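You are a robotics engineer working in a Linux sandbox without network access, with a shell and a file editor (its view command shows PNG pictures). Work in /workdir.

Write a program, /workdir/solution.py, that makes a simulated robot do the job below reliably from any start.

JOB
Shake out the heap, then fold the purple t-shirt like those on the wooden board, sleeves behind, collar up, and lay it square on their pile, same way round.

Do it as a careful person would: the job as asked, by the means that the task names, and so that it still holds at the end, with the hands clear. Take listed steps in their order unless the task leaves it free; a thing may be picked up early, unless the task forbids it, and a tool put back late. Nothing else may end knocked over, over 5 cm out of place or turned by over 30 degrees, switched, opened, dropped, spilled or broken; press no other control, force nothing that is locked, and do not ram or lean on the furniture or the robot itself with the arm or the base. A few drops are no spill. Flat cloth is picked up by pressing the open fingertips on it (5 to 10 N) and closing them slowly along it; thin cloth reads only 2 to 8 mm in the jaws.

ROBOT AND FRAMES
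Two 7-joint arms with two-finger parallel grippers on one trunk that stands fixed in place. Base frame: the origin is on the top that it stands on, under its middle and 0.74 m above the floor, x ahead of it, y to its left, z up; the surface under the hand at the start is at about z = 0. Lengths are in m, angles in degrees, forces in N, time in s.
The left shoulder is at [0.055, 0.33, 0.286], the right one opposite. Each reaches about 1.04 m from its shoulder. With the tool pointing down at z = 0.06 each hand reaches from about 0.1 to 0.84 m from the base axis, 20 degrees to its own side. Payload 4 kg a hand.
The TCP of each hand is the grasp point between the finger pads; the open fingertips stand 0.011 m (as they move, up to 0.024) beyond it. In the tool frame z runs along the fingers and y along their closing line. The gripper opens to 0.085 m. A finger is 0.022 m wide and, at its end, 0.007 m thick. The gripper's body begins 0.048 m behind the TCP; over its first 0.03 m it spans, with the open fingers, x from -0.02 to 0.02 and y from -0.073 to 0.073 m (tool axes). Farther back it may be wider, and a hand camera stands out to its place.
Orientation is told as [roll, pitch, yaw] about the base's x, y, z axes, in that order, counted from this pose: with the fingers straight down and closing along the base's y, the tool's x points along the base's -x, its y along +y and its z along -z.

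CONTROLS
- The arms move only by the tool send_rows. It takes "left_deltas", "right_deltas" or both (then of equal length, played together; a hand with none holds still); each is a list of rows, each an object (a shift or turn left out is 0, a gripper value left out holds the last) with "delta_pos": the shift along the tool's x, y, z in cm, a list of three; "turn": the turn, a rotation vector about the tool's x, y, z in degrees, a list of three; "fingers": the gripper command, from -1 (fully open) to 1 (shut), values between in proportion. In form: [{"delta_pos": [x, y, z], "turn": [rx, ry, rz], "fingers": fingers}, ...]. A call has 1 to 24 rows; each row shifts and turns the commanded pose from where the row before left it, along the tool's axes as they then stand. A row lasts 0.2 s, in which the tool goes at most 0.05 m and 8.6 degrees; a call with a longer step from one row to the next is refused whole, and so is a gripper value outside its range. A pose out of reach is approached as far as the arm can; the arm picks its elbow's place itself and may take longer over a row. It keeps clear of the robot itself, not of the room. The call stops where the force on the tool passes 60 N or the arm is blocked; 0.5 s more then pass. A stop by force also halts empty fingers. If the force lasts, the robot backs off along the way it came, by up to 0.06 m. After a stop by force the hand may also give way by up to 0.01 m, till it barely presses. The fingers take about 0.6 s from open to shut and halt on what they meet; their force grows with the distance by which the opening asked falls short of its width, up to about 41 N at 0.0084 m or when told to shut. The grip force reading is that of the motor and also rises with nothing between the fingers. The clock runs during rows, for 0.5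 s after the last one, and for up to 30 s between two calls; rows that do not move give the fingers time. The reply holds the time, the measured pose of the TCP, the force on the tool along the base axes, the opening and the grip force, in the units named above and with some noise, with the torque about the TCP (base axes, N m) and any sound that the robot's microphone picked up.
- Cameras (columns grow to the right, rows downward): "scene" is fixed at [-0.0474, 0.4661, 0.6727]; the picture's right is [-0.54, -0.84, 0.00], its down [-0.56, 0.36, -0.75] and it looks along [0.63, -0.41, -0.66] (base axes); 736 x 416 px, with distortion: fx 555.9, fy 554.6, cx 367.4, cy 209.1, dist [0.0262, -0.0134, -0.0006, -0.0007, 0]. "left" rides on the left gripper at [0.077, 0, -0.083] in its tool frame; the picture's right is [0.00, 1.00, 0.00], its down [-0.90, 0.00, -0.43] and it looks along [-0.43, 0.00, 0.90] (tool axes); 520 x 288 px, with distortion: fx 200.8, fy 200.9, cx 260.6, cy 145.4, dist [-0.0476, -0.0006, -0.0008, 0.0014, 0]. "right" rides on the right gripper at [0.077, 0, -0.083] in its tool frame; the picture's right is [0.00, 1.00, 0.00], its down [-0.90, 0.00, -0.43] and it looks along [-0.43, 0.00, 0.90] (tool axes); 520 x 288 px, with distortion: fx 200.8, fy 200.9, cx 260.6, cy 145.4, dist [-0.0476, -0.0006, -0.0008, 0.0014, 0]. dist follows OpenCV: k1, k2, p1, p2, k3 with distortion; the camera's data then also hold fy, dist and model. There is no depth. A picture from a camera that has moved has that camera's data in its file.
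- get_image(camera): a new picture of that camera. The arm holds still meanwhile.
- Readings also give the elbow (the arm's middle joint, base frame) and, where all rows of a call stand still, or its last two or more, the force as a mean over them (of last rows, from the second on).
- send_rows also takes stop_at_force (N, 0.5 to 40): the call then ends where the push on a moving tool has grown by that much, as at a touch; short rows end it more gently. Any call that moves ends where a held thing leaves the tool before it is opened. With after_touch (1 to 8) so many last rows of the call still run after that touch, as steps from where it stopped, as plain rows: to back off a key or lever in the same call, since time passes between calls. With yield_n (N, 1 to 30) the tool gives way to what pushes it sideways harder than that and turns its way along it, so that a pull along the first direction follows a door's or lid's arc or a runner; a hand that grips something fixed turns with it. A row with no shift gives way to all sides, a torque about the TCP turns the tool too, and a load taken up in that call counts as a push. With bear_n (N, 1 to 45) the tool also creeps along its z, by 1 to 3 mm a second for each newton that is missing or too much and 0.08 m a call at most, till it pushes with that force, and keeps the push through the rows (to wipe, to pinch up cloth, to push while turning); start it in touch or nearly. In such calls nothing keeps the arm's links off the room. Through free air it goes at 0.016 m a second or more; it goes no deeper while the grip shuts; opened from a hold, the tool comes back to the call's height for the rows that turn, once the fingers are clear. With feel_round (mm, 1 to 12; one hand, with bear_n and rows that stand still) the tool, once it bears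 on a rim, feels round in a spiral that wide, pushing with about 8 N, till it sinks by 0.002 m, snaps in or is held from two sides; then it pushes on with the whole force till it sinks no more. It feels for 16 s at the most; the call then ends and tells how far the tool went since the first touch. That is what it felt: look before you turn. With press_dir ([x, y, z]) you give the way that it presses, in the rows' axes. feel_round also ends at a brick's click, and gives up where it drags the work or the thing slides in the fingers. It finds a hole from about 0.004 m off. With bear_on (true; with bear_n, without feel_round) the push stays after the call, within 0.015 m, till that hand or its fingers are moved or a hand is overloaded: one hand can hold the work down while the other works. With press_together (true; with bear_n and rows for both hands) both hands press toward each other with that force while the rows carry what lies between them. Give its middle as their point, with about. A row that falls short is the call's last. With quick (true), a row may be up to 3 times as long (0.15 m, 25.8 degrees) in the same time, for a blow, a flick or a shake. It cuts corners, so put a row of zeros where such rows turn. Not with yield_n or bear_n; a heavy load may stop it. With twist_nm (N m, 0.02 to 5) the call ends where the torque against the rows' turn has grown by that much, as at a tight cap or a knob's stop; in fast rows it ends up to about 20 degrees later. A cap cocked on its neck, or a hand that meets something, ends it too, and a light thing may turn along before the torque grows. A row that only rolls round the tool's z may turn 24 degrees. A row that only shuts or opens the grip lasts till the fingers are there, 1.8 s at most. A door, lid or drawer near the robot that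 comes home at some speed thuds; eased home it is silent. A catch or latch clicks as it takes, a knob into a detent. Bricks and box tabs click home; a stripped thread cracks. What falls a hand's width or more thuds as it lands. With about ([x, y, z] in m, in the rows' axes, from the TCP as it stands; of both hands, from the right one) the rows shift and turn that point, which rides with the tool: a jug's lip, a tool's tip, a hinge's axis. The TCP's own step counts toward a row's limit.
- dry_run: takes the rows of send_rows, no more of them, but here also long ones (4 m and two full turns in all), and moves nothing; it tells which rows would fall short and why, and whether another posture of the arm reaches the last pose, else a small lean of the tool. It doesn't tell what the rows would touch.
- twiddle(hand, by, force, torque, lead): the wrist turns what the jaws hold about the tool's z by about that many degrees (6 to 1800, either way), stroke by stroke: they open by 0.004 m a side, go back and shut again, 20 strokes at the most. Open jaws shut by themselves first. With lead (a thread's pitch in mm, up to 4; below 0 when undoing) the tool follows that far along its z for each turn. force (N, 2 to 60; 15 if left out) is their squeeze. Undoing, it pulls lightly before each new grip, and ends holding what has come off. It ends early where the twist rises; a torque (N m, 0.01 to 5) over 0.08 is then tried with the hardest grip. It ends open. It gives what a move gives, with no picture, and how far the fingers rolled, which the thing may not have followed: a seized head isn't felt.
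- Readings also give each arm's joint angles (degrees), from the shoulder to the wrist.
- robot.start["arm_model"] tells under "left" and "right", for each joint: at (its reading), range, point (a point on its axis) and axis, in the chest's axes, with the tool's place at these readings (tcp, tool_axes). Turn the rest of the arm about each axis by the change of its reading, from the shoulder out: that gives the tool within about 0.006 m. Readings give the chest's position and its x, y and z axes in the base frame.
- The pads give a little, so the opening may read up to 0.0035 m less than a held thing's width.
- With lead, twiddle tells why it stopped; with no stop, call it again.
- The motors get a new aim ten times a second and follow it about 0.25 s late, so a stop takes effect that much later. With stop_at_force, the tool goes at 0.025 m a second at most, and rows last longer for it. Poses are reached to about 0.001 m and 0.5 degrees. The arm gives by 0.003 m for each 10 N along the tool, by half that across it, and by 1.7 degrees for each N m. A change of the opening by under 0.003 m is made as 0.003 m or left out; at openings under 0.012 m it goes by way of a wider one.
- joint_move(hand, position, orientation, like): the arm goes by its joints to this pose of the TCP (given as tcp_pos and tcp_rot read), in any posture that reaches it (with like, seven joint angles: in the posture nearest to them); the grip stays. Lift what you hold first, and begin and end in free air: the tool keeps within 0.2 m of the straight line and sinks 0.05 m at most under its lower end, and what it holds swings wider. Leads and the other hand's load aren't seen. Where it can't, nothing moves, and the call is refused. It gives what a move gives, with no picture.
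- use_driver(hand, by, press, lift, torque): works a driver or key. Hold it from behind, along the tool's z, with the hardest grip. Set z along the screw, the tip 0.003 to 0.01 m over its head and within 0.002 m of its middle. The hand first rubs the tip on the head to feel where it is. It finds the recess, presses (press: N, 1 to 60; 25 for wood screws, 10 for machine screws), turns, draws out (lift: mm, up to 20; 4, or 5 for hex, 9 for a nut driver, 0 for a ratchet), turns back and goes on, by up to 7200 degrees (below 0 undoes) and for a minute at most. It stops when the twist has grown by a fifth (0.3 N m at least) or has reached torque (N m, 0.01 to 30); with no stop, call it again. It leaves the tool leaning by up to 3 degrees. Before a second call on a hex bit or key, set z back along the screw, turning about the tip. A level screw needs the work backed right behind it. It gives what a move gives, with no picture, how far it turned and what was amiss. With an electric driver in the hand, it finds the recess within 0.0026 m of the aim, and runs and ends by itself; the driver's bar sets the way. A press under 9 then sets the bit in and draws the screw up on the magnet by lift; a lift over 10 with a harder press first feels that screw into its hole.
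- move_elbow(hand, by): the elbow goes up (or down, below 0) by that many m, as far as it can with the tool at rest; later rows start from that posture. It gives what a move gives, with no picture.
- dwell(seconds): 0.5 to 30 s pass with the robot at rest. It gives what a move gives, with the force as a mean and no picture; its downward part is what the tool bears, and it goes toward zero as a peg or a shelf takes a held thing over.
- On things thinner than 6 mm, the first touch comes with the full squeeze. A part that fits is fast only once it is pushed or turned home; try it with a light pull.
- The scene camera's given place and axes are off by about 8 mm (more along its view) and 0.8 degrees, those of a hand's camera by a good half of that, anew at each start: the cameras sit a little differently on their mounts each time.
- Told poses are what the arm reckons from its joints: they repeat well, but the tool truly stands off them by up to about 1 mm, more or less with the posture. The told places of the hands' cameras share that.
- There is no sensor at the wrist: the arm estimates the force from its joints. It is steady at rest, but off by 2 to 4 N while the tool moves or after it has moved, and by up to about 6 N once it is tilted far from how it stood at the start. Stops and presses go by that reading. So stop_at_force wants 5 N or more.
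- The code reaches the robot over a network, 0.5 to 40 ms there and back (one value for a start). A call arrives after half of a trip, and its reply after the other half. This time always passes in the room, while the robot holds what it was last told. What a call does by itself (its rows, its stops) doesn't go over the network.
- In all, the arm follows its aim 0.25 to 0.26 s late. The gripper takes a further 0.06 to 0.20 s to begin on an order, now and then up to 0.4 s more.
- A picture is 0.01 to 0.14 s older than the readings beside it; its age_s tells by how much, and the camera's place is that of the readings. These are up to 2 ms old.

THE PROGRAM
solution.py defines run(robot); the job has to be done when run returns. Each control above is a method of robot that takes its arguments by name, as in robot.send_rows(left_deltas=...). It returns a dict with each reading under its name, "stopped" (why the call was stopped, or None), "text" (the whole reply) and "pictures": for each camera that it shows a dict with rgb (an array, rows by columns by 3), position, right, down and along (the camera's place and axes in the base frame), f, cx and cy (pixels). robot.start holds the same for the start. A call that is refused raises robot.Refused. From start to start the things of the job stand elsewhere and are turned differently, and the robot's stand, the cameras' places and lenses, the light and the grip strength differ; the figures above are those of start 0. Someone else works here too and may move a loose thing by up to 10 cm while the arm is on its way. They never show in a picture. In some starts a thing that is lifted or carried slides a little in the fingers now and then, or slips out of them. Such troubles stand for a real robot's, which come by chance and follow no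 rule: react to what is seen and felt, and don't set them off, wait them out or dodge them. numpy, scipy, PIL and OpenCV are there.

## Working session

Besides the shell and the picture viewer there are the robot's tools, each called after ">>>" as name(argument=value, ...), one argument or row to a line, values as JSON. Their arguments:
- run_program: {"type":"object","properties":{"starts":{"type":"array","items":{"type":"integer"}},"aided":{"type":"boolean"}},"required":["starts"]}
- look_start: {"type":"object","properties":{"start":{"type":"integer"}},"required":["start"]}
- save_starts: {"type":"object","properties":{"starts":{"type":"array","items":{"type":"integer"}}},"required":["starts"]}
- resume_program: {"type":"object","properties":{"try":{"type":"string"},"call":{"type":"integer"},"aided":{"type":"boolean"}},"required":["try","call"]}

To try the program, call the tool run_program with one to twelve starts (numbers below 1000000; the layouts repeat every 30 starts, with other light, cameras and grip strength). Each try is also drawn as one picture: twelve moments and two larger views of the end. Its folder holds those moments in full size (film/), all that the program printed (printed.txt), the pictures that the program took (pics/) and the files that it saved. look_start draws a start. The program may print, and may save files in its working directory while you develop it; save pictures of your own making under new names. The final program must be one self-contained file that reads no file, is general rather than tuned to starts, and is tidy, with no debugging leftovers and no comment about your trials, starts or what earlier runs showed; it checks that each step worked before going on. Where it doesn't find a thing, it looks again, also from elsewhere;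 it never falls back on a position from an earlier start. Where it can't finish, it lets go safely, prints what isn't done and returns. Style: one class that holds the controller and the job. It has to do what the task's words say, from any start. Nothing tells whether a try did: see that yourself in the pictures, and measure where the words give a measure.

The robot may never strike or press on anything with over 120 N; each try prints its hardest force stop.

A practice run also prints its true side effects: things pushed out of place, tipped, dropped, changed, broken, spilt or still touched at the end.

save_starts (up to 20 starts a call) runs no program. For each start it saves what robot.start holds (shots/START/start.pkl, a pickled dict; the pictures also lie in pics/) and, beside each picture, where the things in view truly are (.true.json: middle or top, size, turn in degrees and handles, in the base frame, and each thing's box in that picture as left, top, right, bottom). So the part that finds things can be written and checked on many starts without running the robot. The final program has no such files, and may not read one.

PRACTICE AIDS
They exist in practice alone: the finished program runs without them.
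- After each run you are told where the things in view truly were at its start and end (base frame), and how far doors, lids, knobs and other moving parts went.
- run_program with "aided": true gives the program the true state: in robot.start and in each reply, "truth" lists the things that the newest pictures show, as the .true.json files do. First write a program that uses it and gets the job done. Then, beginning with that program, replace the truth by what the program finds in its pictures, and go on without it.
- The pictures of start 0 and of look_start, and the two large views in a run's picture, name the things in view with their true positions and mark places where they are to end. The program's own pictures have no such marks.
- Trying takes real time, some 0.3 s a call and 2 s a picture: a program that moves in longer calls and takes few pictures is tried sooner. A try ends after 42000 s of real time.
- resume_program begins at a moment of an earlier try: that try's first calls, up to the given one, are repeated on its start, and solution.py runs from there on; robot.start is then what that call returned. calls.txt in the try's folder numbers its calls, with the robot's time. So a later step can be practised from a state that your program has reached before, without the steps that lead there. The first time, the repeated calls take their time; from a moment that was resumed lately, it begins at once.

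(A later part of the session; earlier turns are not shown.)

```bash
cd /workdir && cat src/00_head.py src/10_plan.py
```

```text
"""Shake out a t-shirt, fold it and lay it on the pile, with two arms that stand in a corner.

Places are in the table's frame: the base frame turned so that x points at the right wall and y at
the left wall. Lengths are in m, angles in degrees. A hand's pose is the place of its shut fingertips
and the rotation matrix of the tool.
"""
from collections import namedtuple

import cv2
import numpy as np
from scipy import linalg, ndimage
from scipy.spatial import KDTree
from scipy.spatial.transform import Rotation

HANDS = ("left", "right")
OTHER = {"left": "right", "right": "left"}
X, Y, UP = np.eye(3)
TOOL_AT_REST = np.diag([-1.0, 1.0, -1.0])
ROW_TIME, MAX_ROWS, FULL_OPENING, TIP = 0.2, 24, 0.085, 0.024
CAMERA_PLACE = np.array([0.077, 0.0, -0.083 - TIP])
CAMERA_ALONG, CAMERA_UP = np.array([-0.43, 0.0, 0.90]), np.array([0.90, 0.0, 0.43])
# Balls (place in the tool frame, radius) that cover the fingers, the gripper and its cameras.
HAND_BALLS = np.array([
    [0, 0, -0.005, 0.018], [0, 0.04, -0.055, 0.026], [0, -0.04, -0.055, 0.026],
    [0, 0, -0.105, 0.042], [0.077, 0, -0.088, 0.024], [0.06, 0.025, -0.155, 0.026],
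    [0.06, -0.025, -0.155, 0.026], [0, 0, -0.17, 0.04], [0, 0, -0.24, 0.04]])
# Capsules (two ends, radius) that cover the robot's camera mast.
MAST = np.array([[0, 0, 0, 0, 0, 0.06, 0.05], [0.03, 0.03, 0.1, -0.06, -0.06, 0.1, 0.035],
                 [0, 0, 0.1, -0.118, -0.118, 0.73, 0.025], [-0.118, -0.118, 0.73, -0.118, -0.118, 0.865, 0.025],
                 [-0.096, -0.066, 0.85, -0.066, -0.096, 0.85, 0.045]])
SHELF_DEPTH, SHELF_HEIGHT, PINBOARD_DEPTH = 0.20, 0.865, 0.015
MARGIN, FREE_KNOTS, JOINT_SPEED = 0.03, 12, 55.0
CELL = 0.002
THINNEST, PILE_TOP = 0.0012, 0.047
# The folded shirt's size, and the length of its lower part, which is folded behind.
FOLDED_LENGTH, FOLDED_WIDTH, TUCKED_LENGTH = 0.36, 0.284, 0.27
ROUNDS = 8
# The top edge of a t-shirt: distances from its middle, and heights over the corners of the collar.
TOP_EDGE = np.array([[0, 30, 50, 66, 80, 90, 110, 130, 150, 170, 200],
                     [-9, -6, -2, 0, -13, -17, -25, -34, -46, -62, -95]]) / 1000

# Where a hand's shut fingertips are to go and how the tool is to stand, with the tolerances of the
# place, of the closing line's azimuth (spin) and slope (tilt), and of the fingers' direction (lean).
# hang is the length of the cloth below the hand; the way to a free goal is the planner's choice.
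# beyond is how far an edge that both hands hold straight reaches past this one.
Goal = namedtuple("Goal", "p R shift spin tilt lean hang free beyond",
                  defaults=(0.001, 2.0, 1.0, 2.0, 0.0, False, 0.0))
# A thing seen from above: the places of its cells, its outline (anticlockwise, a point each CELL),
# which points of the outline are in plain sight, and the area of other colours within it.
Shape = namedtuple("Shape", "cells line plain print_area")
# A folded shirt: its middle, the way to its collar, its length and its width.
Packet = namedtuple("Packet", "middle up length width")


class Setback(Exception):
    """A step did not work; the job goes on from what is seen next."""


class Miss(Setback):
    """A step did not begin; nothing has changed, so it can be tried again."""


def unit(v):
    v = np.asarray(v, float)
    return v / np.maximum(np.linalg.norm(v, axis=-1, keepdims=True), 1e-12)


def toward(azimuth, elevation=0.0):
    a, e = np.radians([azimuth, elevation])
    return np.array([np.cos(a) * np.cos(e), np.sin(a) * np.cos(e), np.sin(e)])


def azimuth(v):
    return float(np.degrees(np.arctan2(v[1], v[0])))


def at(p, z):
    """The place over p at the height z."""
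    return np.array([p[0], p[1], z], float)


def turn(vector):
    """The rotation matrices of rotation vectors in degrees."""
    v = np.asarray(vector, float)
    return Rotation.from_rotvec(v.reshape(-1, 3), degrees=True).as_matrix().reshape(v.shape + (3,))


def turn_of(R):
    """The rotation vectors in degrees of rotation matrices."""
    w = np.stack([R[..., 2, 1] - R[..., 1, 2], R[..., 0, 2] - R[..., 2, 0],
                  R[..., 1, 0] - R[..., 0, 1]], -1) / 2
    cosine = (R[..., 0, 0] + R[..., 1, 1] + R[..., 2, 2] - 1) / 2
    return unit(w) * np.degrees(np.arctan2(np.linalg.norm(w, axis=-1), cosine))[..., None]


def frame(z, x):
    """The rotation with this z axis and its x axis as near to x as may be."""
    z = unit(z)
    x = unit(x - z * np.dot(x, z))
    return np.stack([x, np.cross(z, x), z], 1)


def down(camera_side, lean=0.0, lean_to=0.0):
    """The tool pointing down, its camera toward an azimuth, the fingers leant toward another."""
    return turn(lean * toward(lean_to - 90)) @ frame(-UP, toward(camera_side))


def looking(place, target, picture_up):
    """The pose that sets a hand's camera at a place and aims it at a target."""
    place = np.asarray(place, float)
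    R = frame(target - place, picture_up) @ frame(CAMERA_ALONG, CAMERA_UP).T
    return place - R @ CAMERA_PLACE, R


def tip_setback(opening):
    """How far the fingertips draw back along the tool as they open."""
    return 0.057 * (1 - np.sqrt(1 - ((opening / 2 - 0.0062) / 0.057) ** 2))


def below(values, limit):
    return np.maximum(limit - values, 0)


def crowding(gaps, comfort):
    """The fault of gaps: slight below the comfortable width, grave below the margin."""
    return below(gaps, MARGIN) / 0.007 + below(gaps, comfort) / 0.08


def project(picture, points):
    """The pixels of points; those that the camera cannot see land far outside the picture."""
    d = np.asarray(points, float) - picture["position"]
    depth = d @ picture["along"]
    x, y = (d @ picture[k] / np.maximum(depth, 1e-3) for k in ("right", "down"))
    k1, k2, p1, p2, k3 = picture["dist"]
    r2 = x * x + y * y
    gain = 1 + r2 * (k1 + r2 * (k2 + r2 * k3))
    u = picture["f"] * (x * gain + 2 * p1 * x * y + p2 * (r2 + 2 * x * x)) + picture["cx"]
    v = picture["fy"] * (y * gain + p1 * (r2 + 2 * y * y) + 2 * p2 * x * y) + picture["cy"]
    widest = 1.6 * (picture["cx"] ** 2 + picture["cy"] ** 2) / picture["f"] ** 2
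    return np.where(((depth < 0.01) | (r2 > widest))[..., None], -1e4, np.stack([u, v], -1))


def rays(picture, pixels):
    pixels = np.asarray(pixels, float)
    K = np.array([[picture["f"], 0, picture["cx"]], [0, picture["fy"], picture["cy"]], [0, 0, 1]])
    n = cv2.undistortPoints(pixels.reshape(-1, 1, 2), K, np.array(picture["dist"], float))
    n = n.reshape(pixels.shape)
    return unit(n[..., :1] * picture["right"] + n[..., 1:] * picture["down"] + picture["along"])


def on_level(picture, pixels, z):
    """Where the rays of pixels meet the level plane at the height z."""
    d = rays(picture, pixels)
    return picture["position"] + d * ((z - picture["position"][2]) / d[..., 2])[..., None]


def sample(picture, values, points):
    """Per-pixel values as seen at a 2D array of points; NaN outside the picture."""
    uv = project(picture, points).astype(np.float32)
    return cv2.remap(values.astype(np.float32), uv[..., 0], uv[..., 1], cv2.INTER_LINEAR,
                     borderValue=(np.nan,) * 4)


def purple(picture):
    r, g, b = cv2.split(cv2.GaussianBlur(picture["rgb"].astype(np.float32), (0, 0), 0.8) + 4)
    return (b > 1.13 * g) & (b > 0.93 * r) & (r > 0.98 * g) & (b > 22)


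def pink(picture):
    r, g, b = cv2.split(cv2.GaussianBlur(picture["rgb"].astype(np.float32), (0, 0), 0.8) + 4)
    return (r > 1.2 * g) & (b > 0.88 * g) & (b < 0.97 * r) & (g > 60)


def resampled(line, step):
    arc = np.r_[0, np.cumsum(np.linalg.norm(np.diff(line, axis=0), axis=1))]
    return np.stack([np.interp(np.arange(0, arc[-1], step), arc, column) for column in line.T], 1)


def subdivided(path, parts):
    """A path without its first point, each of its steps cut in parts."""
    return np.linspace(path[:-1], path[1:], parts + 1, axis=1)[:, 1:].reshape(-1, path.shape[1])


def disc(radius):
    return cv2.getStructuringElement(cv2.MORPH_ELLIPSE, (2 * int(radius / CELL) + 1,) * 2)


def left_of(v):
    return np.cross(UP, v)


class ShirtFolder:
    """The controller of both arms and the job."""

    def __init__(self, robot):
        self.robot = robot
        self.reading = robot.start
        self.random = np.random.default_rng(0)
        self.to_table = np.eye(3)
        self.mount_errors = {hand: self.mount_error(hand) for hand in HANDS}
        self.to_table, self.walls = self.find_corner()
        self.arms = {hand: self.arm_model(hand) for hand in HANDS}
        self.aim = {hand: self.pose(hand) for hand in HANDS}
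        self.floor = 0.17
        self.route = None
        self.holders = set()
        self.sleeve_side = None

    # ---------------------------------------------------------------- kinematics

    def arm_model(self, hand):
        start = self.robot.start
        model = start["arm_model"][hand]
        axes = np.array(start["chest axes"]) @ self.to_table.T
        origin = self.to_table @ start["chest position"]
        axis = unit(model["axis"] @ axes)
        tool = np.array(model["tool_axes"]) @ axes
        return dict(at=np.array(model["at"]), range=np.array(model["range"]), axis=axis,
                    cross=np.array([np.cross(np.eye(3), a) for a in axis]),
                    point=model["point"] @ axes + origin, tool=frame(tool[2], tool[0]),
                    tip=model["tcp"] @ axes + origin + TIP * tool[2])

    def forward(self, hand, q):
        """For n postures: the fingertips, the tool's axes, the joints' points and the Jacobian."""
        arm, n = self.arms[hand], len(q)
        angle = np.radians(q - arm["at"])[:, :, None, None]
        K = arm["cross"]
        turns = np.eye(3) + np.sin(angle) * K + (1 - np.cos(angle)) * (K @ K)
        R, shift = np.tile(np.eye(3), (n, 1, 1)), np.zeros((n, 3))
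        points, axes = np.empty((2, n, 7, 3))
        for i in range(7):
            points[:, i], axes[:, i] = R @ arm["point"][i] + shift, R @ arm["axis"][i]
            R = R @ turns[:, i]
            shift = points[:, i] - R @ arm["point"][i]
        tip = R @ arm["tip"] + shift
        return tip, R @ arm["tool"], points, np.dstack([np.cross(axes, tip[:, None] - points), axes])

    def follow(self, hand, q, p, R, turning, steps):
        """Postures near q that come close to poses; turning weighs the rotation against the place."""
        limits = self.arms[hand]["range"]
        weight = np.repeat([1.0, turning], 3)
        for _ in range(steps):
            tip, tool, _, J = self.forward(hand, q)
            error = np.hstack([p - tip, np.radians(turn_of(R @ tool.transpose(0, 2, 1)))]) * weight
            J = J * weight
            gram = J.transpose(0, 2, 1) @ J + 2e-4 * np.eye(6)
            dq = np.degrees(J @ np.linalg.solve(gram, error[..., None]))[..., 0]
            q = q + dq * np.minimum(1, 30 / (np.abs(dq).max(1, keepdims=True) + 1e-9))
            q = np.clip(q, limits[:, 0] + 3, limits[:, 1] - 3)
        return q

    @staticmethod
    def ball_gaps(a, b):
        """The gap from each ball (place, radius) of a to the nearest one of b, in n scenes."""
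        square = ((a[..., :3] ** 2).sum(-1)[:, :, None] + (b[..., :3] ** 2).sum(-1)[:, None]
                  - 2 * a[..., :3] @ b[..., :3].transpose(0, 2, 1))
        return (np.sqrt(np.abs(square)) - b[:, None, :, 3]).min(2) - a[..., 3]

    @staticmethod
    def post_gaps(balls):
        """The gaps of balls to the camera mast between the arms."""
        start, run = MAST[:, :3], MAST[:, 3:6] - MAST[:, :3]
        offset = balls[:, :, None, :3] - start
        share = np.clip((offset * run).sum(-1) / (run * run).sum(-1), 0, 1)
        gaps = np.linalg.norm(offset - share[..., None] * run, axis=-1) - MAST[:, 6]
        return gaps.min(2) - balls[..., 3]

    def arm_terms(self, hand, q, track):
        """For n postures and their goals: weighted faults, the flaw (over 1: unfit), the balls that
        cover the arm, and the joint motion that only swings the elbow."""
        tip, tool, points, J = self.forward(hand, q)
        shoulder, elbow, wrist = points[:, 1], points[:, 3], points[:, 5]
        centres = [shoulder * [1, 1, k] for k in (0.2, 0.45, 0.72)]
        centres += [shoulder + (elbow - shoulder) * k for k in (0, 0.2, 0.4, 0.6, 0.8)]
        centres += [elbow + J[:, 3, 3:] * k for k in (-0.02, 0.02)]
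        centres += [elbow + (wrist - elbow) * k for k in (0.25, 0.5, 0.75, 1)]
        gripper = tip[:, None] + (HAND_BALLS[:, :3] - TIP * UP) @ tool.transpose(0, 2, 1)
        radii = np.r_[[0.05] * 3, 0.06, [0.05] * 6, [0.045] * 4, HAND_BALLS[:, 3]]
        balls = np.dstack([np.hstack([np.stack(centres, 1), gripper]), np.tile(radii, (len(q), 1))])
        x, y, z, r = np.moveaxis(balls[:, 4:], 2, 0)
        shelf = np.hypot(below(x, self.walls[0] - SHELF_DEPTH), below(z, SHELF_HEIGHT))
        pinboard = PINBOARD_DEPTH * np.clip(z / 0.1 - 1, 0, 1)
        gaps = np.hstack([np.minimum(shelf, self.walls[0] - x - pinboard) - r, self.walls[1] - y - r,
                          self.post_gaps(balls[:, 4:]), np.delete(z - r, 10, 1) + 0.015,
                          self.ball_gaps(balls[:, 13:], balls[:, :7]) - 0.01])
        limits = self.arms[hand]["range"]
        ends = np.minimum(q - limits[:, 0], limits[:, 1] - q)
        swing = np.stack([(-1) ** i * np.linalg.det(np.delete(J, i, 1)) for i in range(7)], 1)
        sines, cosines = np.sin(np.radians(q)), np.cos(np.radians(q))
        faults = np.hstack([
            (tip - track["p"]) * track["p_weight"],
            ((tool - track["R"])[:, :, 1:] * track["R_weight"]).reshape(-1, 6),
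            crowding(gaps, 0.07), below(ends, 16) / 3 + below(ends, 40) / 25,
            q[:, [2, 4]] / 75, below(q[:, 5:6], 25) / 30,
            below(z - r, track["floor"] - 0.04) / 0.01,
            below(-tool[:, 2, 2:], -0.1) * (track["hang"] > 0) / 0.08,
            below(np.hypot(sines[:, [1, 5, 1]], np.c_[cosines[:, [2, 4]], sines[:, 5]]), 0.65) / 0.06,
            below(q[:, 3:4], 38) / 4])
        flaw = np.maximum(np.abs(faults[:, :9]).max(1) / 3.5,
                          below(np.minimum(gaps.min(1), ends.min(1) / 500), MARGIN) / (MARGIN - 0.006))
        return faults, flaw, balls, unit(swing)

    def pair_terms(self, left, right, tracks):
        """Weighted faults of the arms' balls against each other and the cloth, and the flaw."""
        gaps = self.ball_gaps(left[:, 4:], right[:, 4:])
        columns = np.hstack([self.ball_gaps(left[:, 8:], right[:, :4]),
                             self.ball_gaps(right[:, 8:], left[:, :4])])
        gaps = np.hstack([gaps, columns])
        hangs, beyond = ([track[key] for track in tracks] for key in ("hang", "beyond"))
        a = np.where(hangs[0] > 0, left[:, 14, :3], right[:, 14, :3])
        b = np.where(hangs[1] > 0, right[:, 14, :3], a)
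        edge, hang = unit(b - a), np.maximum(*hangs)
        a, b = a - edge * beyond[0], b + edge * beyond[1]
        cloth = np.stack([a + (b - a) * across - UP * (0.1 + below(0.1, hang) * depth)
                          for across in (0, 0.25, 0.5, 0.75, 1) for depth in (0.05, 0.35, 0.7, 1)], 1)
        cloth = np.dstack([cloth[..., :2], np.maximum(cloth[..., 2], 0), cloth[..., 0] * 0 + 0.04])
        brush = np.minimum(self.ball_gaps(cloth, np.hstack([left[:, :14], right[:, :14]])),
                           self.post_gaps(cloth))
        stretch = (np.linalg.norm(left[:, 14, :3] - right[:, 14, :3], axis=1, keepdims=True)
                   - np.linalg.norm(tracks[0]["p"] - tracks[1]["p"], axis=1, keepdims=True))
        square = np.stack([UP / 0.05 + 0 * edge] + [unit(arm[:, i, :3] - arm[:, j, :3]) / 0.2
                          for arm in (left, right) for i, j in ((15, 16), (14, 17))], 1)
        faults = np.hstack([crowding(gaps - 0.01, 0.11), below(brush, 0.02) * (hang > 0) / 0.015,
                            np.maximum(stretch / 0.002, -stretch / 0.015) * (np.minimum(*hangs) > 0),
                            (square @ edge[..., None])[..., 0] * (beyond[0] > 0)])
        return faults, below(gaps.min(1), MARGIN) / (MARGIN - 0.006)

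    # ---------------------------------------------------------------- planning

    def tracks(self, stages):
        """Each hand's goals spread over knots, and the number of knots in each stage.

        A hand without a goal in a stage goes where it must to make room for the other; a hand that
        holds cloth takes the nearer of the two rolls that give its goal's closing line.
        """
        lasts = {hand: Goal(*self.aim[hand], None) for hand in HANDS}
        knots, counts = {hand: [] for hand in HANDS}, []
        for stage in stages:
            count = max(FREE_KNOTS if goal.free else int(np.linalg.norm(goal.p - lasts[h].p) / 0.045) + 1
                        for h, goal in stage.items())
            counts.append(count)
            for hand in HANDS:
                last, goal = lasts[hand], stage.get(hand)
                if goal is None:
                    goal = last._replace(shift=1e3, spin=1e6, tilt=1e6, lean=1e6, hang=0.0, free=True, beyond=0.0)
                if goal.hang and goal.R[:, 0] @ last.R[:, 0] < 0:
                    goal = goal._replace(R=goal.R * [-1, -1, 1])
                before = goal if last.shift is None or goal.free else last
                ends = [np.r_[np.ones(3) * g.shift, np.radians([g.spin, g.spin, g.tilt] + [g.lean] * 3)]
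                        for g in (before, goal)]
                rotation = Rotation.from_matrix(goal.R @ last.R.T).as_rotvec(degrees=True)
                for share in np.arange(1, count + 1) / count:
                    between = goal.free and (share < 1 or hand not in stage)
                    weight = (not between) / (ends[0] + (ends[1] - ends[0]) * share)
                    height = self.aim[hand][0][2] + 0.04 * len(knots[hand])
                    knots[hand].append(dict(
                        p=last.p + (goal.p - last.p) * share, R=turn(rotation * share) @ last.R,
                        p_weight=weight[:3], R_weight=weight[3:].reshape(2, 3).T, hang=[goal.hang],
                        beyond=[goal.beyond],
                        floor=[min(self.floor, height) * between], free=[goal.free],
                        slack=[min(goal.spin, goal.lean, goal.tilt), goal.spin, goal.lean]))
                lasts[hand] = goal
        return [{key: np.array([knot[key] for knot in knots[hand]]) for key in knots[hand][0]}
                for hand in HANDS], counts

    def guesses(self, hand, track, counts, may_flip, n=48):
        """n rough joint paths along a track, and for each whether the tool is rolled half a turn."""
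        rnd, q = self.random, np.tile(self.joints(hand), (n, 1))
        flip = np.where(may_flip & (rnd.random(n) < 0.5), -1, 1)
        roll = np.stack([flip, flip, np.ones(n)], 1)[:, None]
        noise = rnd.normal(0, 1, (n, 3)) * rnd.random((n, 1))
        path = []
        for end, count in zip(np.cumsum(counts), counts):
            tilt, spin, lean = np.minimum(track["slack"][end - 1], 50)
            offset = turn(noise * [(tilt + lean) / 2, (tilt + lean) / 2, spin])
            if not track["p_weight"][end - 1].any():
                path += [q] * count
            elif track["free"][end - 1, 0]:
                seeds = q + rnd.normal(0, 1, (n, 7)) * rnd.uniform(0, 70, (n, 1))
                goal = self.follow(hand, seeds, track["p"][end - 1],
                                   offset @ track["R"][end - 1] * roll, 0.3, 16)
                bow = rnd.normal(0, 1, (n, 7)) * rnd.uniform(0, 20, (n, 1))
                path += [q + (goal - q) * s + bow * np.sin(np.pi * s)
                         for s in np.arange(1, count + 1) / count]
            else:
                for k in range(end - count, end):
                    q = self.follow(hand, q, track["p"][k], offset @ track["R"][k] * roll,
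                                    0.3 / (1 + tilt / 8), 2)
                    path.append(q)
            q = path[-1]
        return np.stack(path, 1), roll

    def path_terms(self, Q, tracks):
        """For n paths (n, knots, 14): the faults and flaws at each knot, and the elbows' swings."""
        n, count = Q.shape[:2]
        tracks = [{k: np.concatenate([v] * n) for k, v in track.items()} for track in tracks]
        q = Q.reshape(-1, 2, 7)
        faults, flaws, balls, swings = zip(*[self.arm_terms(hand, q[:, i], tracks[i])
                                             for i, hand in enumerate(HANDS)])
        pair, flaw = self.pair_terms(*balls, tracks)
        return (np.hstack([*faults, pair]).reshape(n, count, -1),
                np.max([*flaws, flaw], 0).reshape(n, count), np.stack(swings, 1).reshape(n, count, 2, 7))

    def refine(self, Q, tracks, slip=12.0):
        """Bend a path till it meets its goals, keeps clear, and needs no swing of the elbows.

        Rows only steer the tool, and the arm follows them with the least joint motion; so only a
        path without such swings is the one that the arm takes. Gives the path, its cost and flaw.
        """
        count, now = len(Q), np.hstack([self.joints(hand) for hand in HANDS])
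        steps = np.eye(count) - np.eye(count, k=-1)
        smooth = steps.T @ steps / 14 ** 2 + np.diff(steps, axis=0).T @ np.diff(steps, axis=0) / 12 ** 2
        smooth = np.kron(smooth, np.diag(np.tile([1, 1, 1, 1, 0.8, 0.8, 0.5], 2)))
        nudges = np.vstack([np.zeros(14), 0.02 * np.eye(14)])[:, None]
        knot, arm = np.arange(count)[:, None], np.arange(2)

        def measure(Q, faults, swings, slip):
            step = (steps @ (Q - now)).reshape(count, 2, 7)
            mean = (swings + np.vstack([swings[:1], swings[:-1]])) / 2
            drift, offset = (mean * step).sum(2), (Q - now).ravel()
            cost = (faults ** 2).sum() + (drift ** 2).sum() / slip ** 2 + offset @ smooth @ offset
            return cost, step, mean, drift

        for _ in range(40):
            slip = max(0.2, slip * 0.7)
            faults, _, swings = self.path_terms(Q + nudges, tracks)
            cost, step, mean, drift = measure(Q, faults[0], swings[0], slip)
            J = (faults[1:] - faults[0]).transpose(1, 0, 2) / 0.02
            bend = (swings[1:] - swings[0]) / 0.02
            D = np.zeros((count, 2, count, 2, 7))
            for lag, sign in ((1, -1), (0, 1)):
                there = np.maximum(knot[:, 0] - lag, 0)
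                part = np.einsum("ajkai,kai->kaj", bend.reshape(2, 7, count, 2, 7)[:, :, there], step)
                D[knot, arm, there[:, None], arm] += part / 2 + sign * mean * (knot >= lag)[..., None]
            D = D.reshape(2 * count, -1) / slip
            H = smooth + D.T @ D + linalg.block_diag(*(J @ J.transpose(0, 2, 1)))
            g = (smooth @ (Q - now).ravel() + D.T @ drift.ravel() / slip
                 + (J @ faults[0][..., None]).ravel())
            bands = np.array([np.pad(np.diagonal(H, -k), (0, k)) for k in range(min(42, len(H)))])
            trials = []
            for damping in (0.002, 0.02, 0.2, 2, 20):
                damped = np.vstack([bands[0] + damping, bands[1:]])
                trials.append(Q - linalg.solveh_banded(damped, g, lower=True).reshape(Q.shape))
            faults, flaws, swings = self.path_terms(np.array(trials), tracks)
            results = [measure(t, f, s, slip) for t, f, s in zip(trials, faults, swings)]
            best = int(np.argmin([result[0] for result in results]))
            Q, gain = trials[best], 1 - results[best][0] / cost
            if slip == 0.2 and gain < 0.012:
                break
        return Q, results[best][0], self.rehearse(Q, tracks)

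    def rehearse(self, Q, tracks):
        """The worst flaw on the paths that the arms take if their tools follow Q."""
        taken = []
        for hand, path in zip(HANDS, np.hsplit(Q, 2)):
            q = self.joints(hand)[None]
            poses = self.forward(hand, subdivided(np.vstack([q, path]), 3))
            taken.append([q := self.follow(hand, q, p, R, 0.3, 2) for p, R in zip(*poses[:2])])
        taken = np.dstack(taken)[:, 0]
        tracks = [{key: np.repeat(values, 3, 0) for key, values in track.items()} for track in tracks]
        for track in tracks:
            for key in ("p_weight", "R_weight"):
                track[key][np.arange(len(taken)) % 3 < 2] = 0
        return max(self.path_terms(taken[None], tracks)[1][0, 2:].max(), np.abs(taken[2::3] - Q).max() / 12)

    def plan(self, stages, flips=(), attempts=6):
        """Set the route: a joint path of both arms through stages (goals for one hand or both).

        The hands among flips may stand rolled by half a turn against their goals.
        """
        tracks, counts = self.tracks(stages)
        choices = []
        for hand, track in zip(HANDS, tracks):
            Q, roll = self.guesses(hand, track, counts, hand in flips)
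            many = {k: np.concatenate([v] * len(Q)) for k, v in track.items()}
            many["R"] = (track["R"] * roll[:, None]).reshape(-1, 3, 3)
            faults, _, balls, _ = self.arm_terms(hand, Q.reshape(-1, 7), many)
            faults, balls = faults.reshape(len(Q), -1), balls.reshape(len(Q), len(Q[0]), -1, 4)
            moves = np.diff(Q, axis=1, prepend=np.tile(self.joints(hand), (len(Q), 1, 1)))
            cost = 4 * np.log1p(faults ** 2 / 4).sum(1) + (moves ** 2).sum((1, 2)) / 14 ** 2
            choices.append([(cost[i], Q[i], {**track, "R": track["R"] * roll[i]}, balls[i])
                            for i in np.argsort(cost)[:attempts]])
        pairs = [(a, b) for a in choices[0] for b in choices[1]]
        costs = [a[0] + b[0] + 4 * np.log1p(self.pair_terms(a[3], b[3], tracks)[0] ** 2 / 4).sum()
                 for a, b in pairs]
        costs, results = np.reshape(costs, (attempts, attempts)), []
        while len(results) < attempts:
            i, j = np.unravel_index(costs.argmin(), costs.shape)
            a, b = choices[0][i], choices[1][j]
            Q, cost, flaw = self.refine(np.hstack([a[1], b[1]]), [a[2], b[2]])
            results.append((max(flaw, 0.6), cost, Q, [a[2], b[2]]))
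            costs[i] *= 2
            costs[:, j] *= 2
            flaw, cost, Q, tracks = min(results, key=lambda result: result[:2])
            if flaw < 0.6 + 0.08 * len(results):
                break
        if flaw > 1:
            raise Miss("there is no room for a move")
        self.route = Q, tracks, counts
```

```bash
cd /workdir && cat src/20_move.py src/30_see.py
```

```text
    # ---------------------------------------------------------------- motion

    def joints(self, hand):
        return np.array(self.reading[hand + "_joint angles"], float)

    def pose(self, hand):
        R = Rotation.from_euler("xyz", self.reading[hand + "_tcp_rot"], degrees=True).as_matrix()
        R = self.to_table @ R @ TOOL_AT_REST
        return self.to_table @ self.reading[hand + "_tcp_pos"] + TIP * R[:, 2], R

    def holds(self, hand):
        return THINNEST < self.reading[hand + "_grip_width"] < 0.03

    def send(self, rows, openings=None, **options):
        """Send one pose a row for each hand, with openings (one, or one a row). True if all ran."""
        for first in range(0, len(next(iter(rows.values()))), MAX_ROWS):
            deltas = {}
            for hand, poses in rows.items():
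                deltas[hand + "_deltas"] = chunk = []
                for i, (p, R) in list(enumerate(poses))[first:first + MAX_ROWS]:
                    p0, R0 = self.aim[hand]
                    shift = p - p0 - TIP * (R - R0)[:, 2]
                    chunk.append({"delta_pos": (100 * R0.T @ shift).tolist(),
                                  "turn": turn_of(R0.T @ R).tolist()})
                    if openings and hand in openings:
                        opening = np.broadcast_to(openings[hand], len(poses))[i]
                        chunk[-1]["fingers"] = float(np.clip(1 - 2 * opening / FULL_OPENING, -1, 1))
                    self.aim[hand] = p, R
            self.reading = self.robot.send_rows(**deltas, **options)
            cut = bool(self.reading["stopped"]) or "out of reach" in self.reading["text"]
            if cut or "bear_n" in options:
                self.aim.update({hand: self.pose(hand) for hand in rows})
            if cut:
                return False
        return True

    def move(self, poses, speed=0.22, spin=40.0, ease=0.0, least=0.0, openings=None):
        """Take hands through poses in step; ease is the time to get up to speed, least each leg's."""
        knots = {h: [self.aim[h]] + list(path) for h, path in poses.items()}
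        legs = {h: [(b[0] - a[0], turn_of(b[1] @ a[1].T)) for a, b in zip(path, path[1:])]
                for h, path in knots.items()}
        lasts = np.max([[max(np.linalg.norm(d) / speed, np.linalg.norm(w) / spin, 1e-4)
                         for d, w in path] for path in legs.values()], 0)
        lasts = np.maximum(lasts, least)
        times = np.r_[0, np.cumsum(lasts)]
        pace = np.convolve(np.ones(int(np.ceil(times[-1] / ROW_TIME))),
                           np.ones(1 + int(round(ease / ROW_TIME))))
        rows = {h: [] for h in poses}
        for time in np.cumsum(pace) / pace.sum() * times[-1]:
            k = min(np.searchsorted(times, time) - 1, len(lasts) - 1)
            share = (time - times[k]) / lasts[k]
            for h in poses:
                (p, R), (d, w) = knots[h][k], legs[h][k]
                rows[h].append((p + d * share, turn(w * share) @ R))
        if not self.send(rows, openings, **({"quick": True} if speed > 0.225 or spin > 42 else {})):
            raise Setback("a move was cut short: %s" % (self.reading["stopped"] or "out of reach"))
        if not all(self.holds(hand) for hand in self.holders):
            raise Setback("the shirt has slipped")

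    def play(self, stages=None, speed=0.35, spin=80.0, ease=0.2, openings=None):
        """Run the next stages of the route (or all), mending it where the arms have strayed."""
        Q, tracks, counts = self.route
        left = sum(counts[:stages])
        while left:
            now = np.hstack([self.joints(hand) for hand in HANDS])
            if self.rehearse(Q, tracks) > 0.9:
                Q, _, flaw = self.refine(Q, tracks, 3.0)
                if flaw > 1.1:
                    raise Setback("the arms have strayed from their way")
            dense = np.vstack([now, subdivided(np.vstack([now, Q[:left]]), 2)])
            poses = {hand: self.forward(hand, q)[:2] for hand, q in zip(HANDS, np.hsplit(dense, 2))}
            lasts = [np.abs(np.diff(dense, axis=0)).max(1) / JOINT_SPEED]
            for P, R in poses.values():
                lasts += [np.linalg.norm(np.diff(P, axis=0), axis=1) / speed,
                          np.linalg.norm(turn_of(R[1:] @ R[:-1].transpose(0, 2, 1)), axis=1) / spin]
            lasts = np.max(lasts, 0)
            calls = np.ceil(lasts.sum() / (MAX_ROWS * ROW_TIME - ease - 0.7))
            count = np.abs(lasts.cumsum()[1::2] - lasts.sum() / calls).argmin() + 1
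            self.move({hand: list(zip(P, R))[1:2 * count + 1] for hand, (P, R) in poses.items()},
                      speed, spin, ease, lasts[:2 * count], openings)
            Q, left = Q[count:], left - count
            tracks = [{key: values[count:] for key, values in track.items()} for track in tracks]
        self.route = Q, tracks, counts[stages:]

    def go(self, *stages, flips=(), **options):
        self.plan(stages, flips)
        self.play(**options)

    def keep(self, hand):
        """The goal of a hand that holds cloth about where it is."""
        return Goal(*self.aim[hand], 0.02, 30, 30, 30, self.aim[hand][0][2])

    def pinch(self, places, opening):
        """Press the open fingertips of hands down on places, and shut them slowly along the cloth."""
        widths = opening * np.array([1, 1, 1, 1, 1, 0.75, 0.5, 0.25, 0, 0, 0])
        rises = np.r_[0.018, 0.01, np.zeros(9)]
        poses = {}
        for hand, place in places.items():
            R = self.aim[hand][1]
            R = frame(np.cross(R[:, 0], at(R[:, 1], 0)), np.cross(at(R[:, 1], 0), R[:, 2]))
            lowest = place + (0.001 + 0.009 * abs(R[2, 0])) * UP
            poses[hand] = [(lowest + rise * UP + R[:, 2] * tip_setback(w), R @ turn(0.7 * (i % 2) * UP))
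                           for i, (rise, w) in enumerate(zip(rises, np.r_[opening, widths[:-1]]))]
        self.send(poses, {hand: widths for hand in places})

    def let_go(self, hands, opening=0.03):
        self.holders -= set(hands)
        self.send({hand: [(self.aim[hand][0] + 2e-4 * (i % 2) * UP, self.aim[hand][1]) for i in range(3)]
                   for hand in hands}, {hand: opening for hand in hands})

    def draw_back(self, hands, way=0 * UP):
        """Let go, slide the fingers out from under the cloth and lift them."""
        self.let_go(hands, 0.025)
        self.move({hand: [(self.aim[hand][0] + way + rise * UP, self.aim[hand][1]) for rise in (0.005, 0.07)]
                   for hand in hands}, 0.15)

    def shake(self, hands, stroke, times=3):
        shares = [0.5, 1, 0, -1] + [0, 1, 0, -1] * (times - 1) + [-0.4, 0]
        self.send({hand: [(self.aim[hand][0] + stroke * share, self.aim[hand][1]) for share in shares]
                   for hand in hands}, quick=True)

    # ---------------------------------------------------------------- vision

    def mount_error(self, hand):
        """How far a hand's camera sits off its told place, from where it sees the open fingers."""
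        picture, (tip, R) = self.robot.start["pictures"][hand], self.pose(hand)
        shade = np.log(cv2.GaussianBlur(picture["rgb"].max(2).astype(np.float32), (0, 0), 1) + 10)

        def rim(grown):
            half, end = 0.011 + grown, -0.013 + grown
            points = [(x, 0.0436, z) for x in (-half, half) for z in np.linspace(-0.046, -0.017, 8)]
            points += [(x, 0.0436, end) for x in np.linspace(-0.006, 0.006, 8)]
            points += [(0.011, y, end) for y in np.linspace(0.0445, 0.049, 4)]
            return tip + np.vstack([points, np.multiply(points, [1, -1, 1])]) @ R.T

        axes, error = np.array([picture[k] for k in ("right", "down", "along")]), np.zeros(3)
        for step, n in ((0.002, 9), (0.0004, 5)):
            trials = error + step * np.mgrid[-n:n + 1, -n:n + 1, -n:n + 1].reshape(3, -1).T
            outside, inside = (sample(picture, shade, rim(grown) - (trials @ axes)[:, None])
                               for grown in (0.0012, -0.0012))
            error = trials[np.nansum(np.clip(outside - inside, -0.3, 0.3), 1).argmax()]
        return error

    def picture(self, hand, reply=None):
        """A picture of a hand's camera in the table's frame, with the pixels that the fingers leave free."""
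        picture = (reply or self.robot.get_image(camera=hand))["pictures"][hand]
        axes = {k: self.to_table @ picture[k] for k in ("right", "down", "along")}
        position = self.to_table @ picture["position"] + self.mount_errors[hand] @ list(axes.values())
        v, u = np.indices(picture["rgb"].shape[:2])
        aside, low = np.abs(u - picture["cx"]) / picture["f"], (v - picture["cy"]) / picture["f"]
        between = (aside < 4 * self.reading[hand + "_grip_width"] - 0.09) & (low < 0.55)
        return {**picture, **axes, "position": position,
                "free": (low < 0.07) | between | (aside > 0.4 + 1.7 * low)}

    def find_corner(self):
        """The table's frame and the walls, from where the wood's colour ends in two lines."""
        pictures = [self.picture(hand, self.robot.start) for hand in HANDS]
        warmth = []
        for picture in pictures:
            rgb = cv2.GaussianBlur(picture["rgb"].astype(np.float32), (0, 0), 1) + 2
            hidden = ndimage.binary_dilation(purple(picture) | (rgb.max(2) < 55), iterations=4)
            warmth.append(np.where(hidden, np.nan, np.log(rgb[..., 0] / rgb[..., 2])))
        across, along = np.arange(0.25, 0.9, 0.002), np.arange(-0.35, 0.9, 0.006)
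        found = []
        for angle in np.arange(33.0, 58.0):
            axes, edges = turn(angle * UP), []
            for normal, side in (axes[:2], axes[1::-1]):
                points = across[:, None, None] * normal + along[:, None] * side
                maps = [sample(p, w, points) for p, w in zip(pictures, warmth)]
                drop = sum(np.clip(np.nan_to_num(m[:-6] - m[6:]), -0.15, 0.15).sum(1) for m in maps)
                edges.append((drop.max(), across[3 + drop.argmax()]))
            found.append((edges[0][0] + edges[1][0], angle, edges[0][1], edges[1][1]))
        _, angle, *walls = max(found)
        return turn(angle * UP), np.array(walls)

    def shape(self, pictures, colour=purple, z=0.003, low=(-0.3, -0.2), high=None):
        """The largest patch of a colour, seen as lying at a height between two corners, or None.
        Where pictures overlap, the nearer camera counts."""
        high = self.walls if high is None else high
        x, y = np.meshgrid(np.arange(low[0], high[0], CELL), np.arange(low[1], high[1], CELL))
        places = np.dstack([x, y, np.full_like(x, z)])
        votes, voters = np.moveaxis(sum(
            np.nan_to_num(sample(p, np.dstack([colour(p) & p["free"], p["free"]]), places))
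            / np.linalg.norm(places - p["position"], axis=2, keepdims=True) ** 8 for p in pictures), 2, 0)
        coloured = ndimage.gaussian_filter(votes / (voters + 1e-6), 1) > 0.5
        labels, count = ndimage.label(cv2.morphologyEx(coloured.astype(np.uint8), cv2.MORPH_CLOSE, disc(0.008)))
        sizes = np.bincount(labels.ravel())[1:]
        if count == 0 or sizes.max() * CELL ** 2 < 0.002:
            return None
        mask = ndimage.binary_fill_holes(labels == sizes.argmax() + 1)
        cells = max(cv2.findContours(mask.astype(np.uint8), cv2.RETR_EXTERNAL, cv2.CHAIN_APPROX_NONE)[0],
                    key=len)[::-1, 0]
        line = ndimage.gaussian_filter1d(places[cells[:, 1], cells[:, 0]], 1.5, axis=0, mode="wrap")
        line = resampled(np.vstack([line, line[:1]]), CELL)
        hidden = ndimage.binary_dilation(voters == 0, iterations=3, border_value=1)
        i, j = np.round((line[:, :2] - low) / CELL).astype(int).T
        other = ndimage.binary_erosion(mask, iterations=10) & ~coloured & ~hidden
        return Shape(places[mask], line, ~hidden[j, i], other.sum() * CELL ** 2)

    def seen_close(self, hand, place, shape):
        """A place on the shirt, set right by what the hand sees of the outline from just above it."""
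        close = self.shape([self.picture(hand)], low=place[:2] - 0.15, high=place[:2] + 0.15)
        near = close and close.line[close.plain & (np.linalg.norm(close.line - place, axis=1) < 0.06)]
        if close and len(near) > 15:
            shifts = 0.0015 * np.mgrid[-13:14, -13:14, 0:1].reshape(3, -1).T
            gaps = np.minimum(KDTree(shape.line).query(near - shifts[:, None])[0], 0.01).mean(1)
            best = (gaps + 0.04 * np.linalg.norm(shifts, axis=1)).argmin()
            if gaps[best] < 0.007:
                return place + shifts[best]
        raise Miss("the shirt is not where it was seen")

    @staticmethod
    def bends(shape, reach):
        """At each point of an outline: how far it turns within reach, and the way out of the shape."""
        n = int(reach / CELL)
        before = unit(shape.line - np.roll(shape.line, n, 0))
        after = unit(np.roll(shape.line, -n, 0) - shape.line)
        angle = np.degrees(np.arctan2(np.cross(before, after)[:, 2], (before * after).sum(1)))
        return angle, -left_of(unit(before + after))

    def find_hem(self, shape):
        """The two square corners of a straight edge as long as the hem, each with its way out."""
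        angle, outward = self.bends(shape, 0.04)
        peaks = ndimage.maximum_filter1d(angle, 41, mode="wrap") == angle
        corners = np.flatnonzero(peaks & (angle > 55) & shape.plain)
        for a, b in zip(corners, np.roll(corners, -1)):
            edge = np.roll(shape.line, -a, 0)[:(b - a) % len(angle) + 1]
            along = unit(edge[-1] - edge[0])
            if (0.39 < np.linalg.norm(edge[-1] - edge[0]) < 0.5 and max(angle[[a, b]]) < 120
                    and np.abs((edge - edge[0]) @ left_of(along)).max() < 0.025):
                return [(shape.line[i], outward[i]) for i in (a, b)]
        return None

    @staticmethod
    def find_end(shape, middle, inward, depth=0.04):
        """The straight end of a shape near middle: its own middle, the way in, and its width."""
        def edge(p, way):
            spokes = shape.line - p
            near = np.abs(spokes @ left_of(way)) < 0.015
            if not near.any():
                raise Setback("the shirt does not lie as it was laid")
            return p + way * (spokes[near] @ way).max()

        a, b = (edge(middle + side * 0.15 * left_of(inward), -inward) for side in (1, -1))
        inward = -left_of(unit(a - b))
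        a, b = (edge((a + b) / 2 + depth * inward, side * left_of(inward)) for side in (1, -1))
        return at((a + b) / 2 - depth * inward, 0), inward, np.linalg.norm(a - b)

    @staticmethod
    def find_collar(shape, reach=0.14):
        """The best match of a shirt's top edge in an outline: its error, its middle, the way up."""
        x = np.linspace(0, TOP_EDGE[0, -1], 200)
        half = resampled(np.c_[x, np.interp(x, *TOP_EDGE)], CELL)[:int(reach / CELL)] @ [1, 1j]
        model = np.r_[half[:0:-1], -half.conj()]
        index = (np.arange(len(shape.line))[:, None] + np.arange(1 - len(half), len(half))) % len(shape.line)
        seen = (shape.line[:, :2] @ [1, 1j])[index]
        across = ((seen - seen.mean(1, keepdims=True)) * (model - model.mean()).conj()).sum(1)
        across /= np.abs(across)
        middle = seen.mean(1) - across * model.mean()
        local = (seen - middle[:, None]) / across[:, None]
        error = np.sqrt(((local.imag - np.interp(np.abs(local.real), *TOP_EDGE)) ** 2).mean(1)
                        + 0.1 * ((local.real - model.real) ** 2).mean(1))
        i = np.where(shape.plain[index].all(1), error, 1).argmin()
        return (error[i], np.array([middle[i].real, middle[i].imag, 0]),
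                np.array([-across[i].imag, across[i].real, 0]))

    def find_tip(self, shape, way=None):
        """The end that sticks out most (or farthest one way), and its way out."""
        angle, outward = self.bends(shape, 0.05)
        spokes = shape.line - shape.cells.mean(0)
        score = angle / 4000 + (np.linalg.norm(spokes, axis=1) if way is None else spokes @ way)
        i = np.where(shape.plain & (shape.line[:, :2] < self.walls - 0.05).all(1), score, -9).argmax()
        return shape.line[i], outward[i]

    @staticmethod
    def measure_packet(shape):
        """The rectangle round a folded shirt; the collar is at the end whose corners are cut off."""
        line = shape.line
        axes = [toward(a) for a in np.arange(0, 180, 0.25)]
        up = min(axes, key=lambda u: np.ptp(line @ u) * np.ptp(line @ left_of(u)) * (1 + 0.01 * np.ptp(line @ left_of(u))))
        along, across = line @ up, line @ left_of(up)
        middle = up * (along.max() + along.min()) / 2 + left_of(up) * (across.max() + across.min()) / 2
        if (shape.cells.mean(0) - middle) @ up > 0:
            up = -up
        return Packet(at(middle, line[0, 2]), up, np.ptp(along), np.ptp(across))
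```

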